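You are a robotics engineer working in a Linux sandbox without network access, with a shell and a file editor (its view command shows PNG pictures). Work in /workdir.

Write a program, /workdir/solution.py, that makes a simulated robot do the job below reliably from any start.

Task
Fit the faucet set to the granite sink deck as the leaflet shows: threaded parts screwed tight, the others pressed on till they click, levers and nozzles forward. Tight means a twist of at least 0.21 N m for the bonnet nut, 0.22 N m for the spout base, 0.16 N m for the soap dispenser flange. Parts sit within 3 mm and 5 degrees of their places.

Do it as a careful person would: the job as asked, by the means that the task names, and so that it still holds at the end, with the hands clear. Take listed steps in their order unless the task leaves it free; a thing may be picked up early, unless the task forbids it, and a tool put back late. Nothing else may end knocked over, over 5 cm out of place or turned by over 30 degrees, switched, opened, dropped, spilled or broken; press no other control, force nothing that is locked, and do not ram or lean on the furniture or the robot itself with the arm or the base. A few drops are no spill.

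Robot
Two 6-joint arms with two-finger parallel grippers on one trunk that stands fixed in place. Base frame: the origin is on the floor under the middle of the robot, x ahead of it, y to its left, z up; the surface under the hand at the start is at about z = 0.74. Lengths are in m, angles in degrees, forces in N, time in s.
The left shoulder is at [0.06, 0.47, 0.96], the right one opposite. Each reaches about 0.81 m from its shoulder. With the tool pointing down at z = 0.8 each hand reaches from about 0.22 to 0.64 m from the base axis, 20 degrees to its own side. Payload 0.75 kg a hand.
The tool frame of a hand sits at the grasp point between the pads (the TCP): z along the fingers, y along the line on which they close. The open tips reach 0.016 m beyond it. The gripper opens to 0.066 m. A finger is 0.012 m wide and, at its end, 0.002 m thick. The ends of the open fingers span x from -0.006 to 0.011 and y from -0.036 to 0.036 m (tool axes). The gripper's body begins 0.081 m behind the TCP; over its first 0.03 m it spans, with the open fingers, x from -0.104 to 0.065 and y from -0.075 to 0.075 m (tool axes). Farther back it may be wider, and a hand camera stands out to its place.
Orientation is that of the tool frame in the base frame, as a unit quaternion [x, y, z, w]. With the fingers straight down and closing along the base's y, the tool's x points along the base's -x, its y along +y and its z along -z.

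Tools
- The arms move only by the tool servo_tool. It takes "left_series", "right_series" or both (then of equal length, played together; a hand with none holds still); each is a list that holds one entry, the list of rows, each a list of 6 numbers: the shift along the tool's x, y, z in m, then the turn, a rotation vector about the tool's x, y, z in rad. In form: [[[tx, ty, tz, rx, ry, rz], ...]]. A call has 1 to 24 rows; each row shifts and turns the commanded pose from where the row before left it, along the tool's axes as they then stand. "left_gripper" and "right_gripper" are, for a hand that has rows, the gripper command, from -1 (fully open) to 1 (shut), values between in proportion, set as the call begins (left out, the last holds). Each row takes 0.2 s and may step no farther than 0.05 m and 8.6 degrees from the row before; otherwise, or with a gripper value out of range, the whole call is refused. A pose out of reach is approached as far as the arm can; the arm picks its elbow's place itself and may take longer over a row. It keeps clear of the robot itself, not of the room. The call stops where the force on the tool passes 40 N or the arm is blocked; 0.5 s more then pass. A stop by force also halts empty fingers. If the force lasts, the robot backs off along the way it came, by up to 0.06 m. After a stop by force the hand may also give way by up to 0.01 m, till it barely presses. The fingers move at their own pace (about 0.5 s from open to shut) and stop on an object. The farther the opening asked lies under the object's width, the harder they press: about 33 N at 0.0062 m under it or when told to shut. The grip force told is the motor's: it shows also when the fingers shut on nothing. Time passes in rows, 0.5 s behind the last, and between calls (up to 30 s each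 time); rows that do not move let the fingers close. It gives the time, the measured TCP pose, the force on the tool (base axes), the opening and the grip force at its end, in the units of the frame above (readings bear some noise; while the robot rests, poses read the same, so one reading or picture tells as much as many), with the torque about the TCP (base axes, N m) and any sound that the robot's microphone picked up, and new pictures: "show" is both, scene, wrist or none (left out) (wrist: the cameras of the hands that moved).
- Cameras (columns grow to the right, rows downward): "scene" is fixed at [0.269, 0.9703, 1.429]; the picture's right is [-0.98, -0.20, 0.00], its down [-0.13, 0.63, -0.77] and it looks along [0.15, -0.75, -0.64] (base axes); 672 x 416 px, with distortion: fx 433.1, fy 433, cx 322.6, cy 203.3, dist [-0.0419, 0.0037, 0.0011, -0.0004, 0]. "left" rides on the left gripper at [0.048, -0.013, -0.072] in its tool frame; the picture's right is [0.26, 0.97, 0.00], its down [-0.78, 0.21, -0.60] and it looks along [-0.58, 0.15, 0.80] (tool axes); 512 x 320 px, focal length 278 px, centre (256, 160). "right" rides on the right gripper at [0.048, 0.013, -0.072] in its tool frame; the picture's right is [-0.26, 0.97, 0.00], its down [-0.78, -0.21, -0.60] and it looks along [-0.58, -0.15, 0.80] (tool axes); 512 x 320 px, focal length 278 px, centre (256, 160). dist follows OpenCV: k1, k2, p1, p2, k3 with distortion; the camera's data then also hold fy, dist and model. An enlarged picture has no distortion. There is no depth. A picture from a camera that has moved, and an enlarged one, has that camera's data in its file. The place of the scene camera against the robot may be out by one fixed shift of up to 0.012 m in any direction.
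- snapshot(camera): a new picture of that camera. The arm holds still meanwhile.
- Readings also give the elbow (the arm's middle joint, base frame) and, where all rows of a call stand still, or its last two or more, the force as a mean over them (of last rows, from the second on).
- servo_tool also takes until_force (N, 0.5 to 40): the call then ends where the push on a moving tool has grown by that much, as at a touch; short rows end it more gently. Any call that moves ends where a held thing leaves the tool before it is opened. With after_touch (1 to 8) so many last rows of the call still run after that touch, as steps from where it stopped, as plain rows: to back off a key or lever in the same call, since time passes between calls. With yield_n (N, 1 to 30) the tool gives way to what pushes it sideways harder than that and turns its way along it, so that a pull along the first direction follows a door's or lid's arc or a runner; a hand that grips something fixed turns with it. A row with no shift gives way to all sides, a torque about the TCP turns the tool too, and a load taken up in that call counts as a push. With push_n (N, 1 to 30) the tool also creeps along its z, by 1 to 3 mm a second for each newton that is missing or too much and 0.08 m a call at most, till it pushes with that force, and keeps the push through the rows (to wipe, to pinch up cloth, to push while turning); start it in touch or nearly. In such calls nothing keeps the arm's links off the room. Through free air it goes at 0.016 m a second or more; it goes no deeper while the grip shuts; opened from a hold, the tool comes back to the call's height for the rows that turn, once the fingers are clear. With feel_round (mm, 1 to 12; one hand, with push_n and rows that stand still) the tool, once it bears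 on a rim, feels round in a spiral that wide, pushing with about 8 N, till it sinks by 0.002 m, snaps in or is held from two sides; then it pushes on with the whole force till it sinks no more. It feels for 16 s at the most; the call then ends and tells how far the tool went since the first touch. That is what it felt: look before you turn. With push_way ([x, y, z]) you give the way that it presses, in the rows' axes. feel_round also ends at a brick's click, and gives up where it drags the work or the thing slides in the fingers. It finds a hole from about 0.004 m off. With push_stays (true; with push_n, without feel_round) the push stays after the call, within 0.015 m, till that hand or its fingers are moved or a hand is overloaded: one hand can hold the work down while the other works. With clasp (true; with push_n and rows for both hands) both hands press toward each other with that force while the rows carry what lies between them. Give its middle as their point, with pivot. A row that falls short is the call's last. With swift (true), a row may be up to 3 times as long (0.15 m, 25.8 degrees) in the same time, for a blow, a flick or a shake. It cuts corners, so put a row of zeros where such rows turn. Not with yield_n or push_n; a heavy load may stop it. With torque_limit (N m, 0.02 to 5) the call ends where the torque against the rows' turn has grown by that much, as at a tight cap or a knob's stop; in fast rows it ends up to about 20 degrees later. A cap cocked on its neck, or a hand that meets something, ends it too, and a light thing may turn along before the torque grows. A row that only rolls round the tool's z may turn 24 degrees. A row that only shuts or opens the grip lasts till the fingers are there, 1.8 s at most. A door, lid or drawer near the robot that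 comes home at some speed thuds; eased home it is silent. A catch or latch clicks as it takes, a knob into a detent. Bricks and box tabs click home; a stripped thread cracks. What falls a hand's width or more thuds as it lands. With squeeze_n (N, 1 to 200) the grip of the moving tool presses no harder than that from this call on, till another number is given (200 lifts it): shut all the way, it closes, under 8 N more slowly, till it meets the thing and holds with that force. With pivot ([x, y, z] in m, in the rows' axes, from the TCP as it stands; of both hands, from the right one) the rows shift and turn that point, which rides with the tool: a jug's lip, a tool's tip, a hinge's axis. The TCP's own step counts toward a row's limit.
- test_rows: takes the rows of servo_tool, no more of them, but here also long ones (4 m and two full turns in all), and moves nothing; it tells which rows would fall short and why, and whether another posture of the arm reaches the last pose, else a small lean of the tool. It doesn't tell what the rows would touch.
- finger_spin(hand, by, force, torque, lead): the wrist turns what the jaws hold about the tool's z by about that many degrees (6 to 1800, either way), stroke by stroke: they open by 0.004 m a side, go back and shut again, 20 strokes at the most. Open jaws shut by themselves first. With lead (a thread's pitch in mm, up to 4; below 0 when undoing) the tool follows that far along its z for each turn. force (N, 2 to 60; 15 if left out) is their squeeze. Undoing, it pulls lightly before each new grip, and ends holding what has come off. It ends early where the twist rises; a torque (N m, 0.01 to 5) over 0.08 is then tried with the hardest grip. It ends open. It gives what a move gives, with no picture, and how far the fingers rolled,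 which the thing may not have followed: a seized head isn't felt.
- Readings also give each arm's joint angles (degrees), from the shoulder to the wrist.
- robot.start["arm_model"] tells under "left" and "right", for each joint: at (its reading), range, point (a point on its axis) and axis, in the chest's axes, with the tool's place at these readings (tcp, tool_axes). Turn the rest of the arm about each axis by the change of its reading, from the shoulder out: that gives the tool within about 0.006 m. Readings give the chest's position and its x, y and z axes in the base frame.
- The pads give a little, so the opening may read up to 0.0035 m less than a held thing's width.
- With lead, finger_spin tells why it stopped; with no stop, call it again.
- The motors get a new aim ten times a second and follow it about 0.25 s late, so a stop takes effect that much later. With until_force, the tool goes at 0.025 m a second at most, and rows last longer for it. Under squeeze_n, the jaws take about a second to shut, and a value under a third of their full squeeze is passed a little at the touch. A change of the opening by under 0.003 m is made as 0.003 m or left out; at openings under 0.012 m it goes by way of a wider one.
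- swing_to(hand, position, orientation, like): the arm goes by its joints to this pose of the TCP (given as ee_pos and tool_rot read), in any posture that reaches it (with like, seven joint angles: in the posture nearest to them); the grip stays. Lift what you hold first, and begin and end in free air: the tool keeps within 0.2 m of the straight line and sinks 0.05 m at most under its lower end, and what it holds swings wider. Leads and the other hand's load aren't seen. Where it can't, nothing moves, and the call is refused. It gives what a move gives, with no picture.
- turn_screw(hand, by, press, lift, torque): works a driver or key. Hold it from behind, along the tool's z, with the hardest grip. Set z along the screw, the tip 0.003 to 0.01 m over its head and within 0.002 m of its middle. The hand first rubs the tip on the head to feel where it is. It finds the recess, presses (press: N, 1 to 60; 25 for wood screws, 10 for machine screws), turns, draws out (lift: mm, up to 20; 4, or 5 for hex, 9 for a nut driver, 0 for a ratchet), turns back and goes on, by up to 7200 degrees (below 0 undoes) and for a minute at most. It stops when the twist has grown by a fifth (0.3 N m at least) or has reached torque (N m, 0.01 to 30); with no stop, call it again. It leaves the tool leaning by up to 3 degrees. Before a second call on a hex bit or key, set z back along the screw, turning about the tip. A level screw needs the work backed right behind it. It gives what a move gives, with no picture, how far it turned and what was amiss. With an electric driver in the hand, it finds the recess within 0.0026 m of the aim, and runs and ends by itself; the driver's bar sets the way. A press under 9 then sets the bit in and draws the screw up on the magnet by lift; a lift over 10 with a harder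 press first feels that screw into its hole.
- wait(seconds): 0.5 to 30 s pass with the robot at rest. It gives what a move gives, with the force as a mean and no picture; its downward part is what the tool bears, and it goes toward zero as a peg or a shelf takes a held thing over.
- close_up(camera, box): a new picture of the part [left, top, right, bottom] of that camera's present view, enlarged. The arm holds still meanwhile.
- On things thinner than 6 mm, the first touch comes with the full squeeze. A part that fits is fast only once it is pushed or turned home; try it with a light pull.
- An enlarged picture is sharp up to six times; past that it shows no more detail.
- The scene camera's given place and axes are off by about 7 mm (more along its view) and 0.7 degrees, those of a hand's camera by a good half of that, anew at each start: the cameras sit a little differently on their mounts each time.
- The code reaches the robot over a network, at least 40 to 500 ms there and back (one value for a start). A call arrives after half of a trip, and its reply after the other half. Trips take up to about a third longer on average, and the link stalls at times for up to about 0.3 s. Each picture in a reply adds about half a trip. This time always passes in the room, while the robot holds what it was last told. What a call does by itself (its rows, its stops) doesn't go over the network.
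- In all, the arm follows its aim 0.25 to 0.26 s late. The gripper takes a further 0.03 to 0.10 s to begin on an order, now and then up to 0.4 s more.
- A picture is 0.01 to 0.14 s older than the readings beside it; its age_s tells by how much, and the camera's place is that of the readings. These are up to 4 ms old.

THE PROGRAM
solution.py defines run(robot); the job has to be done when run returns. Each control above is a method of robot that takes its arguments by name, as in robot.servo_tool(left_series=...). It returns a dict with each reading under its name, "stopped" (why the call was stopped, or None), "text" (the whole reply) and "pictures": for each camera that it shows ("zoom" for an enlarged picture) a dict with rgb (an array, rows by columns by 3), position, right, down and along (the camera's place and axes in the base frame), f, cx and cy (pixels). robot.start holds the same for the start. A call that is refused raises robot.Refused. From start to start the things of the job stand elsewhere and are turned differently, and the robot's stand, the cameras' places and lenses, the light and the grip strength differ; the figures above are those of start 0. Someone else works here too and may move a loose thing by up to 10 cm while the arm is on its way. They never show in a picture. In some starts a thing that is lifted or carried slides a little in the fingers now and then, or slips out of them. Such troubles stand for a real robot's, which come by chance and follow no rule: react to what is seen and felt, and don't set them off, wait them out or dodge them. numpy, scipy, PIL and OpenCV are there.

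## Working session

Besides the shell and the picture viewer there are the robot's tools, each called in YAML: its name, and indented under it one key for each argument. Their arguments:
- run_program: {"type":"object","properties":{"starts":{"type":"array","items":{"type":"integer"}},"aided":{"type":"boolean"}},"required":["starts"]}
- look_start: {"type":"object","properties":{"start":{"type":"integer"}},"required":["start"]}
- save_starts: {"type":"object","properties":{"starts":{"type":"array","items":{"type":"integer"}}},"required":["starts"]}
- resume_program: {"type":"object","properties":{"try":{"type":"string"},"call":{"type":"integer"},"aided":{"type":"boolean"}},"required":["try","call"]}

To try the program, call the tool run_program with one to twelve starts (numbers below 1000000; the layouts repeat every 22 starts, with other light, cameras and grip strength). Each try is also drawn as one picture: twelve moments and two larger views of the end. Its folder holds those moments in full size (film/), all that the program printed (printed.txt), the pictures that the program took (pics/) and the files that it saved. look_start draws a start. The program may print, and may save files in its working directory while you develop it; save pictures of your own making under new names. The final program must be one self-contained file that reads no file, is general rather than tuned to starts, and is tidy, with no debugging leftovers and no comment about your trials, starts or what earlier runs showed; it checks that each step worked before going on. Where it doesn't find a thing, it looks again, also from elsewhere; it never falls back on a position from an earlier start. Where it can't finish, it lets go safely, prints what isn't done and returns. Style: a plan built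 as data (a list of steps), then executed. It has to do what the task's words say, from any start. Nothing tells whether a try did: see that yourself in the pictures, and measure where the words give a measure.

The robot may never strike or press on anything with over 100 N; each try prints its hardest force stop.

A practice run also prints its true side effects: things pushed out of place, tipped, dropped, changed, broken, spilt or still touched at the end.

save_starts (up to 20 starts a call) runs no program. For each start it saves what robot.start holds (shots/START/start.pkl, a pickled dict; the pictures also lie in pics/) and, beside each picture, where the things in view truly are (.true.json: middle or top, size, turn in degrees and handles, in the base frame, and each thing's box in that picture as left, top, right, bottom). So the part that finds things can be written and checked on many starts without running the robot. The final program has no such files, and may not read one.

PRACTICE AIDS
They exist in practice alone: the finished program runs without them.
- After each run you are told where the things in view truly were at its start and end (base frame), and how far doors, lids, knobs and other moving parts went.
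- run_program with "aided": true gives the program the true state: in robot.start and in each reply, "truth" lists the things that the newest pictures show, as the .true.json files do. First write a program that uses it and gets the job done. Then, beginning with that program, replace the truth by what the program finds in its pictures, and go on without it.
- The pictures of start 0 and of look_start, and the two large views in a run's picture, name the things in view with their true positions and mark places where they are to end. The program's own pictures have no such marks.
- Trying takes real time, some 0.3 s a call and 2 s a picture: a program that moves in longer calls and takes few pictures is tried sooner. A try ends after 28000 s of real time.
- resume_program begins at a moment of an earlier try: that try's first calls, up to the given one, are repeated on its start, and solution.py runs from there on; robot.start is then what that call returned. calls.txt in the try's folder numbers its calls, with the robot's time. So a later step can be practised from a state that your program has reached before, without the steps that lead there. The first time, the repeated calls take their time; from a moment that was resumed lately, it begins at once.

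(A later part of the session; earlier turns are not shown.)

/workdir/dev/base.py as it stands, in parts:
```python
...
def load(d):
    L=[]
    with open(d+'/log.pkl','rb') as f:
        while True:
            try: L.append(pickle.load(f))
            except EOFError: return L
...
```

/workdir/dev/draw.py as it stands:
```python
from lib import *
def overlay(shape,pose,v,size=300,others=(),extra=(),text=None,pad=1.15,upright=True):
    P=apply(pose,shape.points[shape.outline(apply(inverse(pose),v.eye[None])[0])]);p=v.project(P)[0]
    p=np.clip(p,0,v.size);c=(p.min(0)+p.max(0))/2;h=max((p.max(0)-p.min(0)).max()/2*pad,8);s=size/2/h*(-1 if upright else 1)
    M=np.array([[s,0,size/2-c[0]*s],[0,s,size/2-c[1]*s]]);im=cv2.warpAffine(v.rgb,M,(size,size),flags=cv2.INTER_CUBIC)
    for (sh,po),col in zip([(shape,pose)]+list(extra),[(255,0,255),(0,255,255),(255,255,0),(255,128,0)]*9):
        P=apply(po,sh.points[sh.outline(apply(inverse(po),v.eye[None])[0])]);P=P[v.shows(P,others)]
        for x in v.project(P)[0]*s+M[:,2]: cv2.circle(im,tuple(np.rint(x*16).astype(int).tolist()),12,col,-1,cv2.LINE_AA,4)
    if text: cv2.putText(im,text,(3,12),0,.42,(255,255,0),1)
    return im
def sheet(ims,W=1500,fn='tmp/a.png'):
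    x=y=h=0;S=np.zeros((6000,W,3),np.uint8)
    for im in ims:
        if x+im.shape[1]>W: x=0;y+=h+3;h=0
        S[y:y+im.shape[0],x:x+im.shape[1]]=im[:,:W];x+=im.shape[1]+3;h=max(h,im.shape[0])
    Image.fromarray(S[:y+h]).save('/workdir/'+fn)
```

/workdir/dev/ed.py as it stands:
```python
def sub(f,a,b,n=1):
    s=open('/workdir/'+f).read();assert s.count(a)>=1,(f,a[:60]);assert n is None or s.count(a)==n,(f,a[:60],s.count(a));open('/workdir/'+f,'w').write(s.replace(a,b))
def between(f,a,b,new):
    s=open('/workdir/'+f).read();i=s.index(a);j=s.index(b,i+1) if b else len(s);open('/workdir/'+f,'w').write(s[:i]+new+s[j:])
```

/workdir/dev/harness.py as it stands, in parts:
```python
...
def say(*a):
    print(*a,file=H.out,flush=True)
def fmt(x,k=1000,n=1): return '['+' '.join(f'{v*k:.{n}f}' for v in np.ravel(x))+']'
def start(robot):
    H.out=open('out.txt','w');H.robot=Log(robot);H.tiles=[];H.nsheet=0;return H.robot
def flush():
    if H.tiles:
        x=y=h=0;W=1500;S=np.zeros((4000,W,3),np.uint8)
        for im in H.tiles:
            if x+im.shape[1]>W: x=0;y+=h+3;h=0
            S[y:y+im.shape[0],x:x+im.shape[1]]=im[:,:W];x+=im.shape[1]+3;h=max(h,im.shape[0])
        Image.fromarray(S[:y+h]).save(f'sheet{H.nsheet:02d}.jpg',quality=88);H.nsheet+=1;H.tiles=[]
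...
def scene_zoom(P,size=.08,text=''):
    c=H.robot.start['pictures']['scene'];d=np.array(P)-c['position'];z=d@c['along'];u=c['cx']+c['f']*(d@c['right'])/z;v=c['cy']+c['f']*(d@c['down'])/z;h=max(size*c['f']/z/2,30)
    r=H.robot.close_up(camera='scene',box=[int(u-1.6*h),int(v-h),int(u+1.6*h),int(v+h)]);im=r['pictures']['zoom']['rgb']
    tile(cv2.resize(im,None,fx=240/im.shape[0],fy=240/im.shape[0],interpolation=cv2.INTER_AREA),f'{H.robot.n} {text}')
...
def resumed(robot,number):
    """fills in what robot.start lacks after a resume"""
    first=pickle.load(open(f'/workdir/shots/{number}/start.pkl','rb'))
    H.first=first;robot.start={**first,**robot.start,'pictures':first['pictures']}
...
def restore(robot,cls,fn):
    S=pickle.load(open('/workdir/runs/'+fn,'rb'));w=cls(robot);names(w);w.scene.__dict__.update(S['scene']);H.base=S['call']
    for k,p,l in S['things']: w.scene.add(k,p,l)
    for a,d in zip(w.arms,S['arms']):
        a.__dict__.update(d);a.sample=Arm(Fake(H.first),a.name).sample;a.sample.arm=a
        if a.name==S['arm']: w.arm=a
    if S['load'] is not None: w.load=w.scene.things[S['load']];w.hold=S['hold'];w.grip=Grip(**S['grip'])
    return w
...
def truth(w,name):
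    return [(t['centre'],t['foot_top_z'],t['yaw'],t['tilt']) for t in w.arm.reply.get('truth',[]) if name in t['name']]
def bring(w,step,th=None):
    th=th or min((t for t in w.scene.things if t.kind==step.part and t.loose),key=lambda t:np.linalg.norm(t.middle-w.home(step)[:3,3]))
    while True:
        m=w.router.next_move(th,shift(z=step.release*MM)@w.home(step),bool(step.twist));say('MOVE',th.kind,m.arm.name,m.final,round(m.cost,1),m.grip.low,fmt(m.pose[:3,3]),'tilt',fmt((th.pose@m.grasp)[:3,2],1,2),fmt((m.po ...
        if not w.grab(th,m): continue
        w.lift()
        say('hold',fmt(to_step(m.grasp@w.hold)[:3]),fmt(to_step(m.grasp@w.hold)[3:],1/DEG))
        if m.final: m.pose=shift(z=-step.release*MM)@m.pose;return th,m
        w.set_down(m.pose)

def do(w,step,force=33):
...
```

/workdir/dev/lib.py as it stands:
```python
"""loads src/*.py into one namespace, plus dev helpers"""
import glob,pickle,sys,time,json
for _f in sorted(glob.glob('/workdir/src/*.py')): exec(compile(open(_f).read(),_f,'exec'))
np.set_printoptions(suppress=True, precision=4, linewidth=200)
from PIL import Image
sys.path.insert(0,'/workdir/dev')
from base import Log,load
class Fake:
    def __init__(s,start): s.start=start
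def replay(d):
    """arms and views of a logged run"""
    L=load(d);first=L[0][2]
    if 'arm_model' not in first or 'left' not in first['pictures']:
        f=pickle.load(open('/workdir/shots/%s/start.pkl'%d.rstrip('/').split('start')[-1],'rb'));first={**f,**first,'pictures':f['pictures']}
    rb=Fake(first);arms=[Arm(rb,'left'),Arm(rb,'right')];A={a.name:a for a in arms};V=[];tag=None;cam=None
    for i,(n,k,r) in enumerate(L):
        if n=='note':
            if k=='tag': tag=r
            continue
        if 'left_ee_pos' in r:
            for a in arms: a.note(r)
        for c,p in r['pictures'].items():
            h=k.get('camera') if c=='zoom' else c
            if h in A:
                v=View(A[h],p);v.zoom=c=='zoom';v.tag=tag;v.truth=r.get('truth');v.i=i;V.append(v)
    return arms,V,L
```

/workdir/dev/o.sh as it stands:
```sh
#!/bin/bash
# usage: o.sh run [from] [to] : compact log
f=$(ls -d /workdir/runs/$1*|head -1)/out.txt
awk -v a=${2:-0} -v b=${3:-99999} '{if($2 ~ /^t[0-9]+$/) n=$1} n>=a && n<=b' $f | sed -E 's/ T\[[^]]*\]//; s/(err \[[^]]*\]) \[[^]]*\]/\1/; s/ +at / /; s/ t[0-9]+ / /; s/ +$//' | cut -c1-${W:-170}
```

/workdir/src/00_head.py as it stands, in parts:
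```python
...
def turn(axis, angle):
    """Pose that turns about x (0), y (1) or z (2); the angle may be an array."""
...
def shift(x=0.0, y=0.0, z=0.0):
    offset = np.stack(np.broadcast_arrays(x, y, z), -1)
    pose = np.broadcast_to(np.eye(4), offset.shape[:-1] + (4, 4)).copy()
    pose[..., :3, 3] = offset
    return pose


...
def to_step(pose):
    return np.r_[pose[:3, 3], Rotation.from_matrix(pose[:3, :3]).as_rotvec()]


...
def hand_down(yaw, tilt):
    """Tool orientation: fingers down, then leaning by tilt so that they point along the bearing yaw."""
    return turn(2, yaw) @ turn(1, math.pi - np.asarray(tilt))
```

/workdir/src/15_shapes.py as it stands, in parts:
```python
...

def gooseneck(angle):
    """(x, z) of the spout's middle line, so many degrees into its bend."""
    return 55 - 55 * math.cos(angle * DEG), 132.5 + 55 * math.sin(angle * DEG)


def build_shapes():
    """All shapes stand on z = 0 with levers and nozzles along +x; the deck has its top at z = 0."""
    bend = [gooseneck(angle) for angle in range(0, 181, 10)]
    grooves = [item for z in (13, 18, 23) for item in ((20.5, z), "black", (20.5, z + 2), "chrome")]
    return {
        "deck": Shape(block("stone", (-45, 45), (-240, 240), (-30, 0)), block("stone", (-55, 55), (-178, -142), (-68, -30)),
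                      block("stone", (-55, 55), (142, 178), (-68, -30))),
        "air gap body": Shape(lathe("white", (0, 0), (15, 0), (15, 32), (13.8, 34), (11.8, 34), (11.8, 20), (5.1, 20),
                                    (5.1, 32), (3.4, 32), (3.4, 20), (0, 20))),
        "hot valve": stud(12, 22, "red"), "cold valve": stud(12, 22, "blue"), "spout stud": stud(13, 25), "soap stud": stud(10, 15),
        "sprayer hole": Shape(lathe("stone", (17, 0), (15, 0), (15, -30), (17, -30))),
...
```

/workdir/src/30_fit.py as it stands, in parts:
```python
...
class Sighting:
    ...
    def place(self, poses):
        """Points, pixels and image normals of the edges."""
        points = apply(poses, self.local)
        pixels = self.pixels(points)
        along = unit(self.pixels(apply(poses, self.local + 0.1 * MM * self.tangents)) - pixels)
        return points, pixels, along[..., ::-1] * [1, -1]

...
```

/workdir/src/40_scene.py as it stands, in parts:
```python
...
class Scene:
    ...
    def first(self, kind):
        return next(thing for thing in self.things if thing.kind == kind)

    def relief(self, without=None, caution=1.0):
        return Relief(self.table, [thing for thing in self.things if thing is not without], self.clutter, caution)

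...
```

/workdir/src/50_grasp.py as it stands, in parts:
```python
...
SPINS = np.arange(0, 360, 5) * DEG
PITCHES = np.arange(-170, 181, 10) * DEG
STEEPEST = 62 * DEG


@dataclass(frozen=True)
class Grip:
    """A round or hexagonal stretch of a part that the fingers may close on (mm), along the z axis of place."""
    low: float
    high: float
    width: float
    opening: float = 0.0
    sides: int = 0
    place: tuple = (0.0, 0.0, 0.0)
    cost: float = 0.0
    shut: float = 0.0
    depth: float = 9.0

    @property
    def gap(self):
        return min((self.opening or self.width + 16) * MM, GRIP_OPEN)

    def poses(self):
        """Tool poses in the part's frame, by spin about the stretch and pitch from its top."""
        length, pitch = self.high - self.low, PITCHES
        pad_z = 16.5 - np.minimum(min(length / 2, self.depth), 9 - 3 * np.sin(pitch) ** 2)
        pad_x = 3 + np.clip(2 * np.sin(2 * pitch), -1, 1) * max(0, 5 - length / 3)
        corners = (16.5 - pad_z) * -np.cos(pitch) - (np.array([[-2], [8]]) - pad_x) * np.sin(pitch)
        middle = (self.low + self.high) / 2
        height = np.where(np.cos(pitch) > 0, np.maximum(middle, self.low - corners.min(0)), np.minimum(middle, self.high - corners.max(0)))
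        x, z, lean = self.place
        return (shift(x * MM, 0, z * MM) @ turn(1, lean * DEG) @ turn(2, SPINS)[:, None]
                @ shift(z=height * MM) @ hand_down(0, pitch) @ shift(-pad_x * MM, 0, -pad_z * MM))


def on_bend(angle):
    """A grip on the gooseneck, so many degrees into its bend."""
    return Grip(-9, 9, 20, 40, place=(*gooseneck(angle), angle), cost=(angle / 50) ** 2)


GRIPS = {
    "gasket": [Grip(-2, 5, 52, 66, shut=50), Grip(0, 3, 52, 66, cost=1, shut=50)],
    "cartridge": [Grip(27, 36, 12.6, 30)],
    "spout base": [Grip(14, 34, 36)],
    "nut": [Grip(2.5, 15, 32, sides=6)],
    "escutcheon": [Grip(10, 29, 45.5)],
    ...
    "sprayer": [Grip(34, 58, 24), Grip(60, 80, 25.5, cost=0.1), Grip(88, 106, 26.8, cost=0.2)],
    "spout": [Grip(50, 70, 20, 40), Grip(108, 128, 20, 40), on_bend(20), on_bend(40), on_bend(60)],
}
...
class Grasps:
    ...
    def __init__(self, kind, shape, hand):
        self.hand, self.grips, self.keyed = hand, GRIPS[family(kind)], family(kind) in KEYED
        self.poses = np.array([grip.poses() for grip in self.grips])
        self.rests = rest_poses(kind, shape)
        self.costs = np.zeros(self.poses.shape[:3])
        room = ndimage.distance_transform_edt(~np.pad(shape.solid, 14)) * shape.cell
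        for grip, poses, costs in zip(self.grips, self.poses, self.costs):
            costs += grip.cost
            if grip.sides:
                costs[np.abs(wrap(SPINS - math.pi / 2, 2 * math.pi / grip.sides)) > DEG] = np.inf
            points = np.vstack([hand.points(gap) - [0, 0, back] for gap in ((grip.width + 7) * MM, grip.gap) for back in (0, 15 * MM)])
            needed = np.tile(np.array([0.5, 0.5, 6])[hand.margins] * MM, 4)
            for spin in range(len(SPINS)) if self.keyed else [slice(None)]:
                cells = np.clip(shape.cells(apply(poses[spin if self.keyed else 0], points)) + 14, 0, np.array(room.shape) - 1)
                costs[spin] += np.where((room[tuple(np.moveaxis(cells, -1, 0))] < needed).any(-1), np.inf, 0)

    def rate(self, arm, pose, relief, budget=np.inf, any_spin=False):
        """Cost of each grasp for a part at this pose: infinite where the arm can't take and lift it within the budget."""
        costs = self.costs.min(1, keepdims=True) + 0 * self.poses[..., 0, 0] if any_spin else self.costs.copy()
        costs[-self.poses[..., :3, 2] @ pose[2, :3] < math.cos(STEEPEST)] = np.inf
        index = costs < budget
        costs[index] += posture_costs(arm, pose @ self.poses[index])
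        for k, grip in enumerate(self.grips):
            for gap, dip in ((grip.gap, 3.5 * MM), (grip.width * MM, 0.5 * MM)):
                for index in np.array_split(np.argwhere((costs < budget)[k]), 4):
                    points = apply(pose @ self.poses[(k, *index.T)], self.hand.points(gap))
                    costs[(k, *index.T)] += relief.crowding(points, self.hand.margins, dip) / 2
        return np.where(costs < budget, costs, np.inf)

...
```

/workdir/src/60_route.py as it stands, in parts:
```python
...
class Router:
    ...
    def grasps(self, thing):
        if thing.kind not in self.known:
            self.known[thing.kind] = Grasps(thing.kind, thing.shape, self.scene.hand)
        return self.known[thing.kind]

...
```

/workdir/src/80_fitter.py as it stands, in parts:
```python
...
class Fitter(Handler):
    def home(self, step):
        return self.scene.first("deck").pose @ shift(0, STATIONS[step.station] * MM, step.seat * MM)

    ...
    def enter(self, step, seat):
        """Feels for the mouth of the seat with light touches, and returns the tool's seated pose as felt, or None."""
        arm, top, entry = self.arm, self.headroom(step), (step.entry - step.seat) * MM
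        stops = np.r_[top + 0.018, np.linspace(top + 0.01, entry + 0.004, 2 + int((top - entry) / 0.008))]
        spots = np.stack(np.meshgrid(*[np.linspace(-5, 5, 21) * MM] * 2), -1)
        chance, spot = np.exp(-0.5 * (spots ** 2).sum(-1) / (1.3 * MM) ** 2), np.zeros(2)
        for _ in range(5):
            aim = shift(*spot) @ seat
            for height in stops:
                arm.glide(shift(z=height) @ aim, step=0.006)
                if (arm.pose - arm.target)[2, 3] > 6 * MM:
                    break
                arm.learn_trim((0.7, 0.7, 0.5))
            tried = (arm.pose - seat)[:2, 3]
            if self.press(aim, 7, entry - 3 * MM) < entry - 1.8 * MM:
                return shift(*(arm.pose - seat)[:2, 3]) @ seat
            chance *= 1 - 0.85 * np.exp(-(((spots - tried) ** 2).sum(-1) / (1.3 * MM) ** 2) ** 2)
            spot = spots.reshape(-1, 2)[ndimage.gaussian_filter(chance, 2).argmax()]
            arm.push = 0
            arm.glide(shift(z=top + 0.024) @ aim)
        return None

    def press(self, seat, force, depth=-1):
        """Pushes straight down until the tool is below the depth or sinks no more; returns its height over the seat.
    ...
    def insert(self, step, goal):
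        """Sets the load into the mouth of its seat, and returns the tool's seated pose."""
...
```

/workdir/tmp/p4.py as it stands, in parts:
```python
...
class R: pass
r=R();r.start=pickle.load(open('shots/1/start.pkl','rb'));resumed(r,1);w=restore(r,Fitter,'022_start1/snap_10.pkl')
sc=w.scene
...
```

```bash
cd /workdir; W=150 dev/o.sh 029 975 | cut -c1-190 | awk 'NR<200' | grep -vE "^9(8[0-9]) " 
```

```text
975 r n4 [612.6 -12.3 881.6] err [1.0 -1.3 -1.3] F[-4 -5 2] gap 24.8 push 0
976 r n4 [612.6 -11.3 880.2] err [0.9 -0.3 1.6] F[-3 -4 4] gap 24.8 push 1
ENTERED [26.9]
977 r n3 [613.0 -11.2 879.5] err [0.4 0.1 2.3] F[1 -0 5] gap 24.8 push 3
978 r n3 [611.0 -11.7 869.0] err [-1.6 -0.4 -7.5] F[4 4 5] gap 24.8 push 7
979 r n6 [611.7 -11.6 858.4] err [-0.9 -0.3 -7.6] F[3 3 6] gap 24.8 push 8
pressed to -0.5762083050938616
tool says seat -4.641424013392955
   fit deck+ 2 score 0.36 moved [0.2 0.4 0.0] turned [-0.0 -0.0 0.0] -> [0.3 -0.0 -0.0]
   fit sprayer 0.4 score 0.46 moved [1.4 0.8 -0.9] turned [-0.8 1.1 0.2] -> [619.5 -8.7 798.6]
CHECK seat -4.9 yaw 100.4 [([0.624, -0.019, 0.86], [0.804, 0.915], 6.0, 0), ([0.624, -0.014, 0.814], [0.794, 0.834], 167.0, 0)]
   fit sprayer 3.5 score 0.42 moved [-2.1 -0.2 0.7] turned [-0.0 -0.0 -6.5] -> [618.1 -8.7 799.3]
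990 r n8 [598.9 -13.6 862.1] err [-0.8 0.9 0.9] F[-7 -7 3] gap 39.8
991 r n4 [609.0 -11.2 855.9] err [1.2 0.6 -0.1] F[-7 -8 3] gap 39.8
992 r n4 [612.1 -9.5 852.8] err [-0.6 0.7 -0.1] F[-8 -8 3] gap 39.8
993 r n2 [613.4 -10.5 852.8] err [0.7 -0.3 -0.1] F[-7 -7 4] gap 25.2
994 r n5 [612.2 -9.2 853.1] err [-0.2 0.1 0.2] F[-8 -10 3] gap 25.2
995 r n2 [612.2 -9.3 853.0] err [-0.2 -0.0 0.1] F[1 1 -0] gap 40.1
996 r n10 [562.5 -17.2 884.4] err [0.5 1.1 0.4] F[8 9 -4] gap 40.1
997 r n4 [514.8 -10.9 913.7] err [-0.1 1.5 -0.4] F[7 9 -3] gap 66.0
   fit deck+ 2 score 0.40 moved [-0.2 -0.1 0.3] turned [0.0 0.0 -0.1] -> [-0.3 0.9 0.4]
   fit sprayer 0.4 score 0.48 moved [-1.1 0.3 0.2] turned [-0.4 -0.4 -3.3] -> [618.7 -8.8 800.0]
CHECK seat -3.8 yaw 83.1 [([0.624, -0.019, 0.86], [0.804, 0.915], -2.0, 0), ([0.624, -0.014, 0.814], [0.794, 0.834], 167.0, 0)]
999 r n7 [530.2 -20.0 914.0] err [-44.4 23.3 14.3] F[1 1 -3] gap 66.0
1000 r n24 [576.2 -42.7 902.1] err [1.7 0.7 2.5] F[1 1 3] gap 66.0
   fit sprayer 3.5 score 0.28 moved [1.6 0.2 0.4] turned [-0.0 0.0 5.0] -> [619.7 -8.6 800.4]
1001 r n3 [570.8 -32.0 890.0] err [0.5 1.4 1.6] F[0 1 2] gap 40.1
1002 r n8 [599.0 -16.8 860.9] err [-1.4 1.2 0.6] F[-8 -8 2] gap 40.1
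1003 r n4 [608.6 -13.4 854.0] err [1.3 1.2 0.2] F[-9 -9 1] gap 40.1
1004 r n4 [611.5 -12.5 850.7] err [0.1 -0.1 0.7] F[-10 -9 2] gap 40.1
1005 r n2 [611.5 -12.5 850.6] err [0.1 0.0 0.6] F[-7 -8 3] gap 25.5
1006 r n8 [609.7 -9.9 850.4] err [-0.8 -0.3 0.4] F[-8 -11 1] gap 25.5
1007 r n2 [609.6 -9.9 850.2] err [-0.9 -0.3 0.2] F[3 3 -0] gap 39.4
1008 r n13 [548.1 -19.5 901.3] err [-1.4 -1.1 0.2] F[8 10 -3] gap 39.4
1009 r n3 [548.4 -16.5 931.6] err [-1.2 1.9 0.5] F[1 1 -4] gap 65.6
   fit deck+ 2 score 0.48 moved [-0.1 -0.4 -0.3] turned [-0.1 0.1 0.1] -> [-0.9 -3.0 0.3]
   fit sprayer 0.4 score 0.38 moved [0.9 0.3 -1.5] turned [-0.7 0.8 1.7] -> [618.9 -9.5 798.0]
CHECK seat -5.6 yaw 71.0 [([0.621, -0.02, 0.86], [0.804, 0.915], -20.0, 0), ([0.624, -0.014, 0.814], [0.794, 0.834], 167.0, 0)]
1011 r n23 [546.4 -75.1 933.4] err [-0.5 0.4 0.2] F[9 6 -2] gap 65.6
   fit sprayer 3.5 score 0.48 moved [-0.9 0.0 1.5] turned [-0.1 -0.0 -0.5] -> [618.1 -9.5 799.4]
1012 r n4 [593.0 -51.0 945.8] err [-1.4 0.7 1.6] F[-10 -5 -1] gap 42.5
1013 r n8 [610.7 -22.1 916.0] err [-0.3 0.8 0.8] F[-12 -8 -1] gap 42.5
1014 r n4 [613.5 -16.3 910.1] err [-1.2 0.1 1.4] F[-11 -7 0] gap 42.5
1015 r n4 [617.5 -11.9 905.7] err [0.5 0.5 0.9] F[-14 -9 -0] gap 42.5
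1016 r n2 [617.5 -11.7 905.8] err [0.5 0.8 1.0] F[-10 -6 0] gap 27.5
1017 r n14 [615.8 -9.4 905.5] err [1.2 0.2 0.8] F[-10 -12 1] gap 27.5
1018 r n2 [616.1 -9.8 905.8] err [1.5 -0.2 1.0] F[0 0 0] gap 42.5
1019 r n10 [571.1 -23.5 943.6] err [-0.3 -0.4 -0.5] F[10 11 -1] gap 42.5
1020 r n5 [474.7 -22.7 975.8] err [-1.8 0.5 1.7] F[6 8 -1] gap 66.0
   fit deck+ 2 score 0.41 moved [0.0 0.1 -0.2] turned [-0.1 0.0 -0.1] -> [-0.1 0.2 -0.2]
   fit sprayer 0.4 score 0.44 moved [1.2 0.6 -0.4] turned [-0.7 1.1 0.5] -> [619.0 -9.1 798.8]
CHECK seat -4.5 yaw 29.5 [([0.618, -0.016, 0.86], [0.804, 0.915], -62.0, 0), ([0.624, -0.014, 0.814], [0.794, 0.834], 167.0, 0)]
1022 r n7 [516.1 -52.5 935.6] err [-0.2 0.8 1.4] F[7 7 -2] gap 66.0
   fit sprayer 3.5 score 0.52 moved [0.2 0.7 -0.1] turned [-0.0 0.0 0.3] -> [619.1 -8.4 798.7]
1023 r n4 [580.8 -38.1 944.5] err [-1.6 0.8 0.8] F[-8 -6 -0] gap 42.8
1024 r n8 [608.0 -17.5 915.9] err [0.0 0.5 1.3] F[-11 -8 -1] gap 42.8
1025 r n4 [613.3 -13.4 909.0] err [-0.5 -0.3 1.0] F[-11 -9 -0] gap 42.8
1026 r n4 [617.4 -10.2 905.0] err [0.2 0.1 0.9] F[-12 -9 -1] gap 42.8
1027 r n2 [617.9 -10.1 905.1] err [0.7 0.2 1.0] F[-3 -2 1] gap 27.2
1028 r n7 [616.9 -9.1 905.3] err [0.3 0.1 1.2] F[-8 -9 1] gap 27.2
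1029 r n2 [617.0 -9.2 905.2] err [0.5 -0.1 1.1] F[2 2 0] gap 43.2
1030 r n10 [574.5 -26.5 942.5] err [-0.8 1.0 -1.2] F[10 10 -1] gap 43.2
TRUTH [([0.618, -0.015, 0.86], [0.804, 0.915], -77.0, 0), ([0.624, -0.014, 0.814], [0.794, 0.834], 167.0, 0)]
SNAP 18 1030
STEP spout spout stud
MOVE spout left True 2.3 -9 [620.7 150.9 816.4] tilt [0.63 0.01 -0.77] [0.64 -0.01 -0.77] real 269
1031 r n4 [604.7 -168.2 996.1] err [384.7 381.8 -123.9] F[10 6 0] gap 66.0
1032 r n24 [219.2 -551.6 1120.0] err [-0.8 -1.6 -0.0] F[4 -2 3] gap 66.0
1033 l n15 [587.4 400.7 948.8] err [-2.1 1.7 -1.3] F[-8 1 -1] gap 65.6
   fit spout 3.5 score 0.55 moved [0.1 0.4 -2.6] turned [-0.4 -1.3 0.1] -> [724.9 430.3 743.0]
1034 l n11 [690.4 433.0 937.8] err [-1.0 2.3 0.5] F[3 -0 3] gap 39.8
1035 l n4 [696.6 433.3 929.6] err [-0.7 2.5 -0.9] F[-11 1 -0] gap 39.8
1036 l n4 [703.9 432.7 922.3] err [0.1 1.9 -0.6] F[-12 0 -1] gap 39.8
1037 l n4 [708.3 432.4 919.3] err [0.5 1.5 1.0] F[-12 1 -1] gap 39.8
1038 l n2 [708.5 432.2 919.5] err [0.8 1.4 1.2] F[-8 1 0] gap 19.7
1039 l n8 [706.8 432.7 957.3] err [-0.9 1.8 -9.0] F[-1 0 -8] gap 19.7
   fit spout 1.2 score 0.30 moved [1.3 -0.1 6.3] turned [0.2 -3.1 -0.1] -> [98.8 -0.5 151.4]
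   fit spout 3.5 score 0.31 moved [-3.7 0.5 11.9] turned [0.2 -7.5 0.3] -> [85.1 0.2 157.9]
hold [-6.2 0.5 -4.0] [0.2 2.6 -0.3]
1040 l n15 [607.2 152.1 1039.4] err [-0.2 1.1 -7.2] F[16 -12 1] gap 19.7
   fit spout 1.2 score 0.55 moved [-3.0 -0.4 7.7] turned [-0.7 -3.7 -0.4] -> [88.6 0.4 159.9]
   fit spout 3.5 score 0.46 moved [-3.3 -0.3 8.0] turned [-0.6 -3.3 -0.4] -> [89.2 0.3 160.1]
   fit deck+ 2 score 0.00 moved [0.0 0.0 0.0] turned [0.0 0.0 0.0] -> [0.0 0.0 0.0]
1042 l n4 [604.9 152.9 1040.0] err [-0.9 1.5 -6.5] F[-14 10 -9] gap 19.7
1043 l n4 [606.2 152.5 1037.6] err [0.4 1.2 -0.9] F[13 -9 1] gap 19.7
1044 l n3 [606.9 151.9 1029.6] err [1.2 0.5 -3.0] F[16 -12 2] gap 19.7
1045 l n4 [607.8 151.2 1023.3] err [2.0 -0.1 -3.3] F[11 -8 11] gap 19.7 push 1
ENTERED [24.7]
1046 l n5 [608.3 150.9 1023.1] err [0.5 -0.4 2.9] F[8 -7 12] gap 19.7 push 1
1047 l n3 [607.6 151.0 1022.6] err [-0.2 -0.3 2.5] F[-5 2 7] gap 19.7 push 4
1048 l n3 [606.6 151.0 1022.4] err [-1.1 -0.3 2.7] F[4 -5 17] gap 19.7 push 10
1049 l n3 [604.5 150.3 1021.5] err [-3.3 -0.9 2.1] F[-6 3 16] gap 19.7 push 15
1050 l n3 [603.6 148.1 1020.4] err [-4.2 -3.2 2.0] F[-8 3 19] gap 19.7 push 21
1051 l n3 [603.2 146.6 1012.7] err [-4.6 -4.6 -4.7] F[-8 1 24] gap 19.7 push 26
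1052 l n5 [604.7 148.2 999.9] err [-3.1 -3.1 -9.9] F[-2 -3 24] gap 19.7 push 28
1053 l n7 [605.7 151.5 979.3] err [-2.1 0.2 -17.6] F[2 -6 24] gap 19.4 push 28
pressed to -19.26035810530047
1054 l n5 [608.5 151.1 968.5] err [0.7 -0.1 -9.8] F[11 -8 -0] gap 19.4
tool says seat -17.067474473505772
1055 l n2 [608.8 152.0 968.8] err [1.1 0.7 -9.5] F[11 -8 1] gap 40.5
1056 l n6 [594.3 150.6 1004.4] err [0.4 -0.9 5.3] F[12 -8 2] gap 40.5
1057 l n8 [475.9 125.3 1030.1] err [2.4 1.8 1.0] F[8 -8 2] gap 66.0
   fit deck+ 2 score 0.36 moved [0.3 0.6 0.0] turned [-0.1 0.0 0.3] -> [0.5 -3.8 0.7]
   fit spout 0.4 score 0.34 moved [1.8 -8.0 0.9] turned [-0.4 0.7 9.5] -> [621.1 151.6 816.6]
CHECK seat 13.3 yaw 9.3 [([0.627, 0.146, 0.809], [0.808, 0.811], -17.0, 0), ([0.627, 0.146, 0.831], [0.811, 0.851], 139.0, 0), ([0.638, 0.11, 0.819], 
1058 l n17 [550.3 221.1 972.1] err [1.2 0.9 -0.8] F[2 -0 3] gap 66.0
   fit spout 3.5 score 0.08 moved [-0.6 0.5 0.4] turned [0.4 -1.8 2.5] -> [623.2 155.1 818.7]
CHECK failed the spout is not where it was
TRUTH [([0.627, 0.146, 0.809], [0.808, 0.811], -17.0, 0), ([0.627, 0.146, 0.831], [0.811, 0.851], 139.0, 0), ([0.638, 0.11, 0.819], [0.707, 0.93], -10
SNAP 19 1058
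```

View /workdir/runs/029_start1/sheet00.jpg

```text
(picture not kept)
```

```bash
cd /workdir; cat > tmp/s1.py <<'EOF'
import sys;sys.path.insert(0,'dev')
from harness import *
arms,V,L=replay('runs/029_start1')
for i,(n,k,r) in enumerate(L):
    if 945+i>1032 and n!='note' and r.get('pictures'):
        print(945+i,[(t['centre'],t['yaw'],t['tilt'],t['foot_top_z'],t.get('handles')) for t in r.get('truth',[]) if 'goose' in t['name']])
class R: pass
r=R();r.start=pickle.load(open('shots/1/start.pkl','rb'));resumed(r,1);w=restore(r,Fitter,'029_start1/snap_18.pkl');sc=w.scene
th=sc.first('spout');g=w.router.grasps(th);goal=w.home(PLAN[19])
for c in(1,.33):
  rel=sc.relief(th,c)
  for arm in w.arms:
    a,b=g.rate(arm,th.pose,rel),g.rate(arm,goal,rel)
    for k,grip in enumerate(g.grips):
        t=(a+b)[k];s,p=np.unravel_index(t.argmin(),t.shape);s2,p2=np.unravel_index(b[k].argmin(),t.shape)
        print(c,arm.name,k,np.isfinite(g.costs[k]).sum(),np.isfinite(a[k]).sum(),np.isfinite(b[k]).sum(),np.isfinite(t).sum(),round(t.min(),1),s*5,PITCHES[p]/DEG,'fit only',round(b[k].min(),1),s2*5,PITCHES[p2]/DEG, sorted({int(x*5) for x in np.argwhere(np.isfinite(b[k]))[:,0]}) if k<2 else '')
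EOF
python3 tmp/s1.py; python3 - <<'EOF'
import json
for n in range(20):
    d=json.load(open(f'/workdir/shots/{n}/pics/000_scene.true.json'));d=d if isinstance(d,list) else d['things']
    print(n,[(t['centre'][:2],t['yaw'],t.get('handles',[[0,0]])[0][:2]) for t in d if 'goose' in t['name'] or 'deck' in t['name']])
EOF
```

```text
1033 [([0.676, 0.423, 0.848], -90.0, 1, [0.745, 0.951], [[0.73, 0.423, 0.848]])]
1039 [([0.683, 0.424, 0.88], -89.0, 9, [0.77, 0.99], [[0.737, 0.425, 0.887]])]
1040 [([0.582, 0.146, 0.958], -90.0, 11, [0.846, 1.07], [[0.635, 0.146, 0.968]])]
1041 [([0.582, 0.146, 0.958], -90.0, 11, [0.846, 1.071], [[0.635, 0.146, 0.968]])]
1057 [([0.638, 0.11, 0.819], -109.0, 28, [0.707, 0.93], [[0.686, 0.087, 0.831]])]
1058 [([0.638, 0.11, 0.819], -109.0, 28, [0.707, 0.93], [[0.686, 0.087, 0.831]])]
1 left 0 1174 1 2 0 inf 0 -170.0 fit only 4.3 295 -50.0 [295, 300]
1 left 1 1195 2 25 2 3.0 120 59.99999999999999 fit only 0.8 110 50.0 [90, 95, 100, 105, 110, 115, 120, 270, 275, 280, 285, 290, 295, 300]
1 left 2 1040 1 10 1 10.0 285 -50.0 fit only 2.0 85 59.99999999999999 
1 left 3 1058 15 27 9 2.3 180 0.0 fit only 1.2 180 0.0 
1 left 4 1089 69 96 51 3.8 180 -20.0 fit only 1.9 180 -20.0 
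1 right 0 1174 0 0 0 inf 0 -170.0 fit only inf 0 -170.0 []
1 right 1 1195 0 0 0 inf 0 -170.0 fit only inf 0 -170.0 []
1 right 2 1040 0 0 0 inf 0 -170.0 fit only inf 0 -170.0 
1 right 3 1058 0 0 0 inf 0 -170.0 fit only inf 0 -170.0 
1 right 4 1089 0 0 0 inf 0 -170.0 fit only inf 0 -170.0 
0.33 left 0 1174 1 10 0 inf 0 -170.0 fit only 0.9 105 50.0 [90, 95, 100, 105, 110, 115, 120, 290, 295, 300]
0.33 left 1 1195 2 25 2 3.0 120 59.99999999999999 fit only 0.8 110 50.0 [90, 95, 100, 105, 110, 115, 120, 270, 275, 280, 285, 290, 295, 300]
0.33 left 2 1040 1 10 1 10.0 285 -50.0 fit only 2.0 85 59.99999999999999 
0.33 left 3 1058 15 27 9 2.3 180 0.0 fit only 1.2 180 0.0 
0.33 left 4 1089 69 96 51 3.8 180 -20.0 fit only 1.9 180 -20.0 
0.33 right 0 1174 0 0 0 inf 0 -170.0 fit only inf 0 -170.0 []
0.33 right 1 1195 0 0 0 inf 0 -170.0 fit only inf 0 -170.0 []
0.33 right 2 1040 0 0 0 inf 0 -170.0 fit only inf 0 -170.0 
0.33 right 3 1058 0 0 0 inf 0 -170.0 fit only inf 0 -170.0 
0.33 right 4 1089 0 0 0 inf 0 -170.0 fit only inf 0 -170.0 
0 [([0.615, 0.182], 91.0, [0, 0]), ([0.585, 0.524], -88.0, [0.639, 0.526])]
1 [([0.626, 0.106], -91.0, [0, 0]), ([0.676, 0.423], -90.0, [0.73, 0.423])]
2 [([0.553, 0.005], -90.0, [0, 0]), ([0.557, 0.34], -91.0, [0.611, 0.339])]
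3 [([0.536, 0.183], -83.0, [0, 0]), ([0.547, 0.519], -88.0, [0.601, 0.52])]
4 [([0.555, 0.165], -90.0, [0, 0]), ([0.607, 0.511], -91.0, [0.661, 0.509])]
5 [([0.505, 0.015], -90.0, [0, 0]), ([0.494, 0.36], -90.0, [0.548, 0.36])]
6 [([0.505, 0.015], -90.0, [0, 0]), ([0.518, 0.336], -93.0, [0.573, 0.334])]
7 [([0.598, -0.07], -92.0, [0, 0]), ([0.597, 0.267], -83.0, [0.651, 0.273])]
8 [([0.558, 0.05], -90.0, [0, 0]), ([0.546, 0.378], -81.0, [0.599, 0.387])]
9 [([0.605, 0.065], -90.0, [0, 0]), ([0.63, 0.436], -95.0, [0.684, 0.432])]
10 [([0.585, 0.101], -89.0, [0, 0]), ([0.568, 0.441], -91.0, [0.622, 0.44])]
11 [([0.497, 0.211], -92.0, [0, 0]), ([0.623, 0.569], -125.0, [0.667, 0.538])]
12 [([0.555, -0.085], -90.0, [0, 0]), ([0.524, 0.296], -89.0, [0.578, 0.297])]
13 [([0.61, 0.09], -88.0, [0, 0]), ([0.606, 0.453], -89.0, [0.66, 0.453])]
14 [([0.528, 0.037], -92.0, [0, 0]), ([0.578, 0.4], -83.0, [0.632, 0.406])]
15 [([0.555, 0.06], -90.0, [0, 0]), ([0.544, 0.41], -90.0, [0.598, 0.41])]
16 [([0.487, 0.016], -89.0, [0, 0]), ([0.539, 0.382], -89.0, [0.593, 0.383])]
17 [([0.505, 0.065], -90.0, [0, 0]), ([0.495, 0.405], -91.0, [0.549, 0.404])]
18 [([0.555, 0.015], -90.0, [0, 0]), ([0.549, 0.343], -80.0, [0.603, 0.352])]
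19 [([0.588, -0.041], -94.0, [0, 0]), ([0.615, 0.283], -86.0, [0.669, 0.287])]
```

```bash
cd /workdir; python3 - <<'EOF'
import sys;sys.path.insert(0,'dev')
from ed import *
between('src/50_grasp.py','def on_bend(','GRIPS = {','')
sub('src/50_grasp.py','''[Grip(50, 70, 20, 40), Grip(108, 128, 20, 40), on_bend(20), on_bend(40), on_bend(60)],''','''[Grip(low, low + 20, 20, 38, cost=low / 100, depth=12, steepest=82) for low in (48, 68, 88, 108)],''')
sub('src/50_grasp.py','''STEEPEST = 62 * DEG
''','')
sub('src/50_grasp.py','''    """A round or hexagonal stretch of a part that the fingers may close on (mm), along the z axis of place."""''','''    """A round or hexagonal stretch of a part's axis that the fingers may close on (mm, degrees)."""''')
sub('src/50_grasp.py','''    place: tuple = (0.0, 0.0, 0.0)
''','')
sub('src/50_grasp.py','''    depth: float = 9.0
''','''    depth: float = 9.0
    steepest: float = 62.0
''')
sub('src/50_grasp.py','''np.minimum(min(length / 2, self.depth), 9 - 3 * np.sin(pitch) ** 2)''','''np.minimum(min(length / 2, self.depth), max(self.depth, 9) - 3 * np.sin(pitch) ** 2)''')
sub('src/50_grasp.py','''        x, z, lean = self.place
        return (shift(x * MM, 0, z * MM) @ turn(1, lean * DEG) @ turn(2, SPINS)[:, None]
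                @ shift(z=height * MM) @ hand_down(0, pitch) @ shift(-pad_x * MM, 0, -pad_z * MM))''','''        return turn(2, SPINS)[:, None] @ shift(z=height * MM) @ hand_down(0, pitch) @ shift(-pad_x * MM, 0, -pad_z * MM)''')
sub('src/50_grasp.py','''            if grip.sides:
''','''            if kind == "spout":
                costs += np.where(np.abs(np.cos(SPINS)) < 0.6, (np.cos(SPINS) / 0.3) ** 2, np.inf)[:, None]
            if grip.sides:
''')
sub('src/50_grasp.py','''math.cos(STEEPEST)''','''math.cos(self.grips[0].steepest * DEG)''')
sub('src/15_shapes.py','''def gooseneck(angle):
    """(x, z) of the spout's middle line, so many degrees into its bend."""
    return 55 - 55 * math.cos(angle * DEG), 132.5 + 55 * math.sin(angle * DEG)


''','')
sub('src/15_shapes.py','''[gooseneck(angle) for angle in range(0, 181, 10)]''','''[(55 - 55 * math.cos(angle), 132.5 + 55 * math.sin(angle)) for angle in np.linspace(0, math.pi, 19)]''')
between('src/75_plan.py','@dataclass(frozen=True)',None,'''@dataclass(frozen=True)
class Step:
    """A part and its station, and how it is fastened there.

    Three heights over the deck (mm) tell where the part first meets its seat, how far it slides in under a
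    light touch, and where it is home. It is screwed to a twist (N m), or pressed with up to a push (N), till it
    clicks if it has a catch. A part that the fingers can't follow all the way is released over its seat (mm).
    """
    part: str
    station: str
    entry: float
    slides: float
    seat: float
    twist: float = 0.0
    push: float = 33.0
    clicks: bool = False
    release: float = 0.0


PLAN = [
    Step("gasket", "spout stud", 25, 12, 0, push=8, release=5),
    Step("blue cartridge", "cold valve", 22, 18.5, 1),
    Step("red cartridge", "hot valve", 22, 18.5, 1),
    Step("spout base", "spout stud", 25, 8, 3, twist=0.22),
    Step("nut", "cold valve", 25, 21, 13, twist=0.21),
    Step("nut", "hot valve", 25, 21, 13, twist=0.21),
    Step("escutcheon", "cold valve", 29, 0, 0, push=12),
    Step("escutcheon", "hot valve", 29, 0, 0, push=12),
    Step("cold lever", "cold valve", 57, 43, 37, clicks=True),
    Step("hot lever", "hot valve", 57, 43, 37, clicks=True),
    Step("blue button", "cold valve", 69, 65.5, 62, clicks=True),
    Step("red button", "hot valve", 69, 65.5, 62, clicks=True),
    Step("cap", "air gap body", 34, 28, 22, clicks=True),
    Step("cover", "air gap body", 38, 8, 0, clicks=True),
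    Step("flange", "soap stud", 15, 8, 0, twist=0.16),
    Step("holder", "sprayer hole", 0, -8, -14, clicks=True),
    Step("pump", "soap stud", 4, -28, -28, push=10),
    Step("pump head", "soap stud", 50, 45, 39, clicks=True),
    Step("sprayer", "sprayer hole", 26, -4, -4, push=10),
    Step("spout", "spout stud", 43, 19, 13, clicks=True),
]
''')
sub('src/80_fitter.py','''            if self.press(aim, 7, entry - 3 * MM) < entry - 1.8 * MM:''','''            if self.press(aim, 8, inside - 1.2 * MM) < inside:''')
sub('src/80_fitter.py','''        stops = np.r_[''','''        inside = ((step.entry + step.slides) / 2 - step.seat) * MM
        stops = np.r_[''')
sub('dev/harness.py',"w.grip=Grip(**S['grip'])","w.grip=Grip(**{k:v for k,v in S['grip'].items() if k!='place'})")
sub('dev/harness.py',"""fmt(to_step(m.grasp@w.hold)[3:],1/DEG))""","""fmt(to_step(m.grasp@w.hold)[3:],1/DEG),truth(w,step.part.split()[-1])[-1:])""")
EOF
python3 tmp/s1.py | grep left; W=150 dev/o.sh 027 742 752 | cut -c1-120
cat > solution.py <<'EOF'
import sys; sys.path.insert(0,'/workdir/dev')
from harness import *
def run(robot):
    resumed(robot,1);robot=start(robot);w=restore(robot,Fitter,'029_start1/snap_18.pkl');sc=w.scene
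    try:
        for step in PLAN[19:20]: do(w,step)
    except Failed as e: say('FAILED',e)
    finally: flush()
EOF
```

```text
1 left 0 546 0 0 0 inf 0 -170.0 fit only inf 0 -170.0 []
1 left 1 633 1 16 1 18.3 305 -59.99999999999999 fit only 1.9 95 50.0 [90, 95, 100, 105, 110, 115, 120, 295, 300, 305]
1 left 2 593 2 31 2 18.6 305 -59.99999999999999 fit only 2.2 100 50.0 
1 left 3 587 7 45 5 10.7 120 59.99999999999999 fit only 2.4 100 50.0 
0.33 left 0 546 0 7 0 inf 0 -170.0 fit only 1.8 95 50.0 [90, 95, 100, 115, 290, 295, 300]
0.33 left 1 633 1 30 1 18.3 305 -59.99999999999999 fit only 1.9 95 50.0 [90, 95, 100, 105, 110, 115, 120, 270, 275, 280, 285, 290, 295, 300, 305]
0.33 left 2 593 2 38 2 18.6 305 -59.99999999999999 fit only 2.2 100 50.0 
0.33 left 3 587 7 47 5 10.7 120 59.99999999999999 fit only 2.4 100 50.0 
743 r n20 [587.7 -75.8 864.7] err [-0.8 0.8 0.9] F[2 1 2] gap 29.9
   fit flange 1.2 score 0.45 moved [1.5 -0.0 0.3] turned [0.0 0.4 0.0] -> [12.8 -0.2 25.4]
   fit flange 3.5 score 0.45 moved [1.5 -0.0 0.3] turned [0.0 0.5 0.1] -> [12.8 -0.2 25.3]
   fit deck+ 2 score 0.45 moved [0.9 -1.2 0.4] turned [-0.0 0.0 0.2] -> [0.0 -3.6 0.8]
746 r n8 [615.9 -88.6 863.5] err [-0.9 1.5 0.4] F[-12 -6 -0] gap 29.9
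747 r n4 [615.6 -90.4 851.0] err [-1.2 -0.3 -4.1] F[4 3 2] gap 29.9
748 r n3 [615.7 -90.5 849.0] err [-1.1 -0.4 -0.1] F[-8 -4 1] gap 29.9
749 r n4 [617.5 -90.1 843.2] err [0.7 0.0 -2.8] F[-14 -7 0] gap 29.9 push 1
750 r n4 [617.7 -90.1 841.8] err [0.9 0.0 1.6] F[1 0 4] gap 29.9 push 0
ENTERED [11.7]
751 r n3 [617.8 -89.6 840.4] err [0.1 0.5 1.6] F[-6 -3 5] gap 29.9 push 2
752 r n3 [616.9 -90.3 835.5] err [-0.8 -0.2 -1.9] F[-0 -0 5] gap 29.9 push 3
```

resume_program:
  try: "029_start1"
  call: 1030
  aided: true

```text
start 1: the program ran to its end; ended at 2401 s after 26 calls; force stops 0; side effects: none; picture: runs/030_start1/film.png
truly, at the start (base frame, m): granite sink deck middle [0.626, 0.106, 0.791], turned -91.0 degrees; red faucet cartridge middle [0.556, -0.235, 0.796], turned -91.0 degrees; handle escutcheon middle [0.396, 0.408, 0.758], turned 118.0 degrees; blue faucet cartridge middle [0.555, -0.291, 0.796], turned -91.0 degrees; handle escutcheon middle [0.435, -0.36, 0.758], turned -175.0 degrees; spout gasket middle [0.439, -0.26, 0.787], turned -91.0 degrees; soap pump middle [0.735, -0.301, 0.748], turned -171.0 degrees; side sprayer middle [0.478, 0.211, 0.754], turned -79.0 degrees; bonnet nut middle [0.366, 0.273, 0.748], turned -64.0 degrees; hot lever handle middle [0.489, 0.269, 0.756], turned -88.0 degrees; red index button middle [0.5, -0.233, 0.779], turned -91.0 degrees; bonnet nut middle [0.501, 0.094, 0.748], turned 143.0 degrees; cold lever handle middle [0.4, -0.049, 0.756], turned -63.0 degrees; blue index button middle [0.499, -0.289, 0.779], turned -91.0 degrees; spout base middle [0.455, -0.155, 0.76], turned 161.0 degrees; gooseneck spout middle [0.676, 0.423, 0.848], turned -90.0 degrees
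truly, at the end (base frame, m): granite sink deck middle [0.626, 0.106, 0.791], turned -91.0 degrees; handle escutcheon middle [0.626, 0.066, 0.826], turned 124.0 degrees; handle escutcheon middle [0.629, 0.226, 0.826], turned -38.0 degrees; soap pump middle [0.622, -0.094, 0.819], turned -139.0 degrees; side sprayer middle [0.618, -0.015, 0.86], turned -77.0 degrees; hot lever handle middle [0.604, 0.227, 0.861], turned -93.0 degrees; red index button middle [0.629, 0.226, 0.879], turned -55.0 degrees; cold lever handle middle [0.601, 0.068, 0.861], turned -94.0 degrees; blue index button middle [0.625, 0.066, 0.879], turned -87.0 degrees; spout base middle [0.627, 0.146, 0.831], turned 139.0 degrees; gooseneck spout middle [0.573, 0.148, 0.923], turned -91.0 degrees; soap dispenser flange middle [0.622, -0.094, 0.82], turned -79.0 degrees; soap pump head middle [0.601, -0.093, 0.858], turned -91.0 degrees; sprayer holder middle [0.624, -0.014, 0.814], turned 167.0 degrees; air gap cover middle [0.63, 0.306, 0.837], turned 134.0 degrees; drilled parts block middle [0.647, 0.422, 0.759], turned -90.0 degrees
```

```bash
cd /workdir; W=200 dev/o.sh 030 | cut -c1-200; cat > tmp/tg.py <<'EOF'
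import sys;sys.path.insert(0,'dev')
from base import load
import glob
L=load(glob.glob('runs/'+sys.argv[1]+'*')[0]);base=int(sys.argv[2])
for i,(n,k,r) in enumerate(L):
    if n!='note' and r.get('pictures'): print(base+i,[(t['centre'],t['yaw'],t['tilt']) for t in r.get('truth',[]) if sys.argv[3] in t['name']])
EOF
python3 tmp/tg.py 030 1030 goose
```

```text
STEP spout spout stud
MOVE spout left True 10.7 108 [620.7 150.9 816.4] tilt [0.43 -0.74 -0.51] [0.42 -0.75 -0.50] real 236
1031 r n4 [604.9 -168.5 996.5] err [384.9 381.5 -123.5] F[9 6 0] gap 66.0
1032 r n24 [219.5 -552.0 1119.7] err [-0.5 -2.0 -0.3] F[5 -1 3] gap 66.0
1033 l n18 [631.8 523.0 897.5] err [-2.0 2.4 -0.9] F[-10 -4 1] gap 65.6
   fit spout 3.5 score 0.47 moved [-1.9 -0.9 -1.7] turned [0.4 -0.9 1.5] -> [722.0 431.6 743.5]
1034 l n4 [679.1 494.6 909.1] err [-3.6 2.2 1.1] F[-12 -4 1] gap 37.7
1035 l n10 [711.0 447.4 874.1] err [-1.1 1.7 -1.5] F[-15 -3 2] gap 37.7
1036 l n4 [716.7 439.1 870.3] err [-0.0 0.7 -0.2] F[-13 -3 2] gap 37.7
1037 l n4 [719.5 434.1 868.2] err [0.1 0.0 0.8] F[-15 -3 2] gap 37.7
1038 l n2 [720.1 434.0 868.2] err [0.7 0.0 0.7] F[-10 -1 3] gap 19.4
1039 l n9 [718.2 433.8 906.6] err [-1.3 -0.2 -8.9] F[2 0 -8] gap 19.4
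   fit spout 1.2 score 0.61 moved [0.6 1.0 0.4] turned [-0.2 -0.6 0.8] -> [105.2 2.2 66.9]
   fit spout 3.5 score 0.53 moved [0.8 1.1 2.5] turned [-0.6 0.5 2.1] -> [105.7 4.5 67.2]
hold [-2.4 -0.3 -0.6] [0.2 0.9 -0.4] [([0.675, 0.423, 0.885], [0.782, 0.988], -89.0, 2)]
1040 l n16 [617.7 155.1 985.7] err [-0.5 1.0 -5.3] F[2 -0 -0] gap 19.4
   fit spout 1.2 score 0.68 moved [0.0 0.2 1.2] turned [-0.1 -0.2 0.4] -> [104.6 3.1 68.2]
   fit spout 3.5 score 0.69 moved [2.3 0.2 3.3] turned [-0.3 1.0 -0.0] -> [108.7 2.7 68.8]
   fit deck+ 2 score 0.41 moved [0.8 -0.7 1.1] turned [-0.0 0.0 0.1] -> [1.0 -2.3 1.2]
1042 l n3 [617.3 156.1 981.0] err [-1.2 1.9 -9.3] F[-9 3 -3] gap 19.4
1043 l n4 [617.6 155.4 977.0] err [-0.9 1.2 -5.2] F[-6 2 -2] gap 19.4
1044 l n3 [619.0 154.7 974.5] err [0.5 0.5 -1.7] F[-4 2 -1] gap 19.4
1045 l n4 [619.6 154.5 970.0] err [1.1 0.3 -1.5] F[-2 2 -1] gap 19.4 push 1
1046 l n4 [619.5 154.2 968.4] err [1.0 -0.0 1.4] F[2 1 2] gap 19.4 push 1
1047 l n3 [618.5 154.6 959.1] err [-0.0 0.4 -6.3] F[-3 1 -1] gap 19.4 push 3
1048 l n6 [618.3 154.0 952.2] err [-0.2 -0.2 -3.9] F[3 0 0] gap 19.4 push 3
ENTERED [10.0]
1049 l n5 [618.5 154.3 945.0] err [0.3 0.2 -4.2] F[3 1 4] gap 19.4 push 5
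1050 l n5 [619.1 153.8 944.8] err [0.9 -0.2 2.8] F[-1 2 10] gap 19.4 push 8
1051 l n3 [619.5 153.5 944.5] err [1.2 -0.6 2.7] F[2 1 15] gap 19.4 push 13
1052 l n3 [620.2 154.8 943.1] err [2.0 0.8 1.6] F[7 -1 21] gap 19.4 push 19 heard: snap
pressed to 0.9044371633427639
1053 l n4 [619.8 155.2 943.7] err [1.5 1.2 1.6] F[-4 1 1] gap 19.4
tool says seat 14.5114086114002
1054 l n2 [619.8 154.2 944.8] err [1.5 0.1 2.7] F[-1 1 -0] gap 38.4
1055 l n10 [596.0 196.9 980.6] err [3.0 -2.0 7.7] F[10 -3 -2] gap 38.4
1056 l n10 [566.2 217.9 1002.4] err [1.7 1.4 -0.5] F[2 -0 3] gap 66.0
   fit deck+ 2 score 0.28 moved [0.3 0.3 -0.1] turned [0.0 -0.0 0.1] -> [0.5 -0.4 -0.1]
   fit spout 0.4 score 0.58 moved [0.4 2.0 2.3] turned [-0.8 0.2 -0.6] -> [621.9 150.6 819.5]
CHECK seat 15.1 yaw -0.5 [([0.627, 0.146, 0.809], [0.808, 0.811], -18.0, 0), ([0.627, 0.146, 0.831], [0.811, 0.851], 139.0, 0), ([0.573, 0.148, 0.923], [0.822, 1.024], -91.0, 0)]
TRUTH [([0.627, 0.146, 0.809], [0.808, 0.811], -18.0, 0), ([0.627, 0.146, 0.831], [0.811, 0.851], 139.0, 0), ([0.573, 0.148, 0.923], [0.822, 1.024], -91.0, 0)]
SNAP 19 1056
1030 [([0.676, 0.423, 0.848], -90.0, 1)]
1033 [([0.676, 0.423, 0.848], -90.0, 1)]
1039 [([0.675, 0.423, 0.885], -89.0, 2)]
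1040 [([0.571, 0.147, 0.963], -91.0, 1)]
1041 [([0.571, 0.147, 0.963], -91.0, 1)]
1056 [([0.573, 0.148, 0.923], -91.0, 0)]
```

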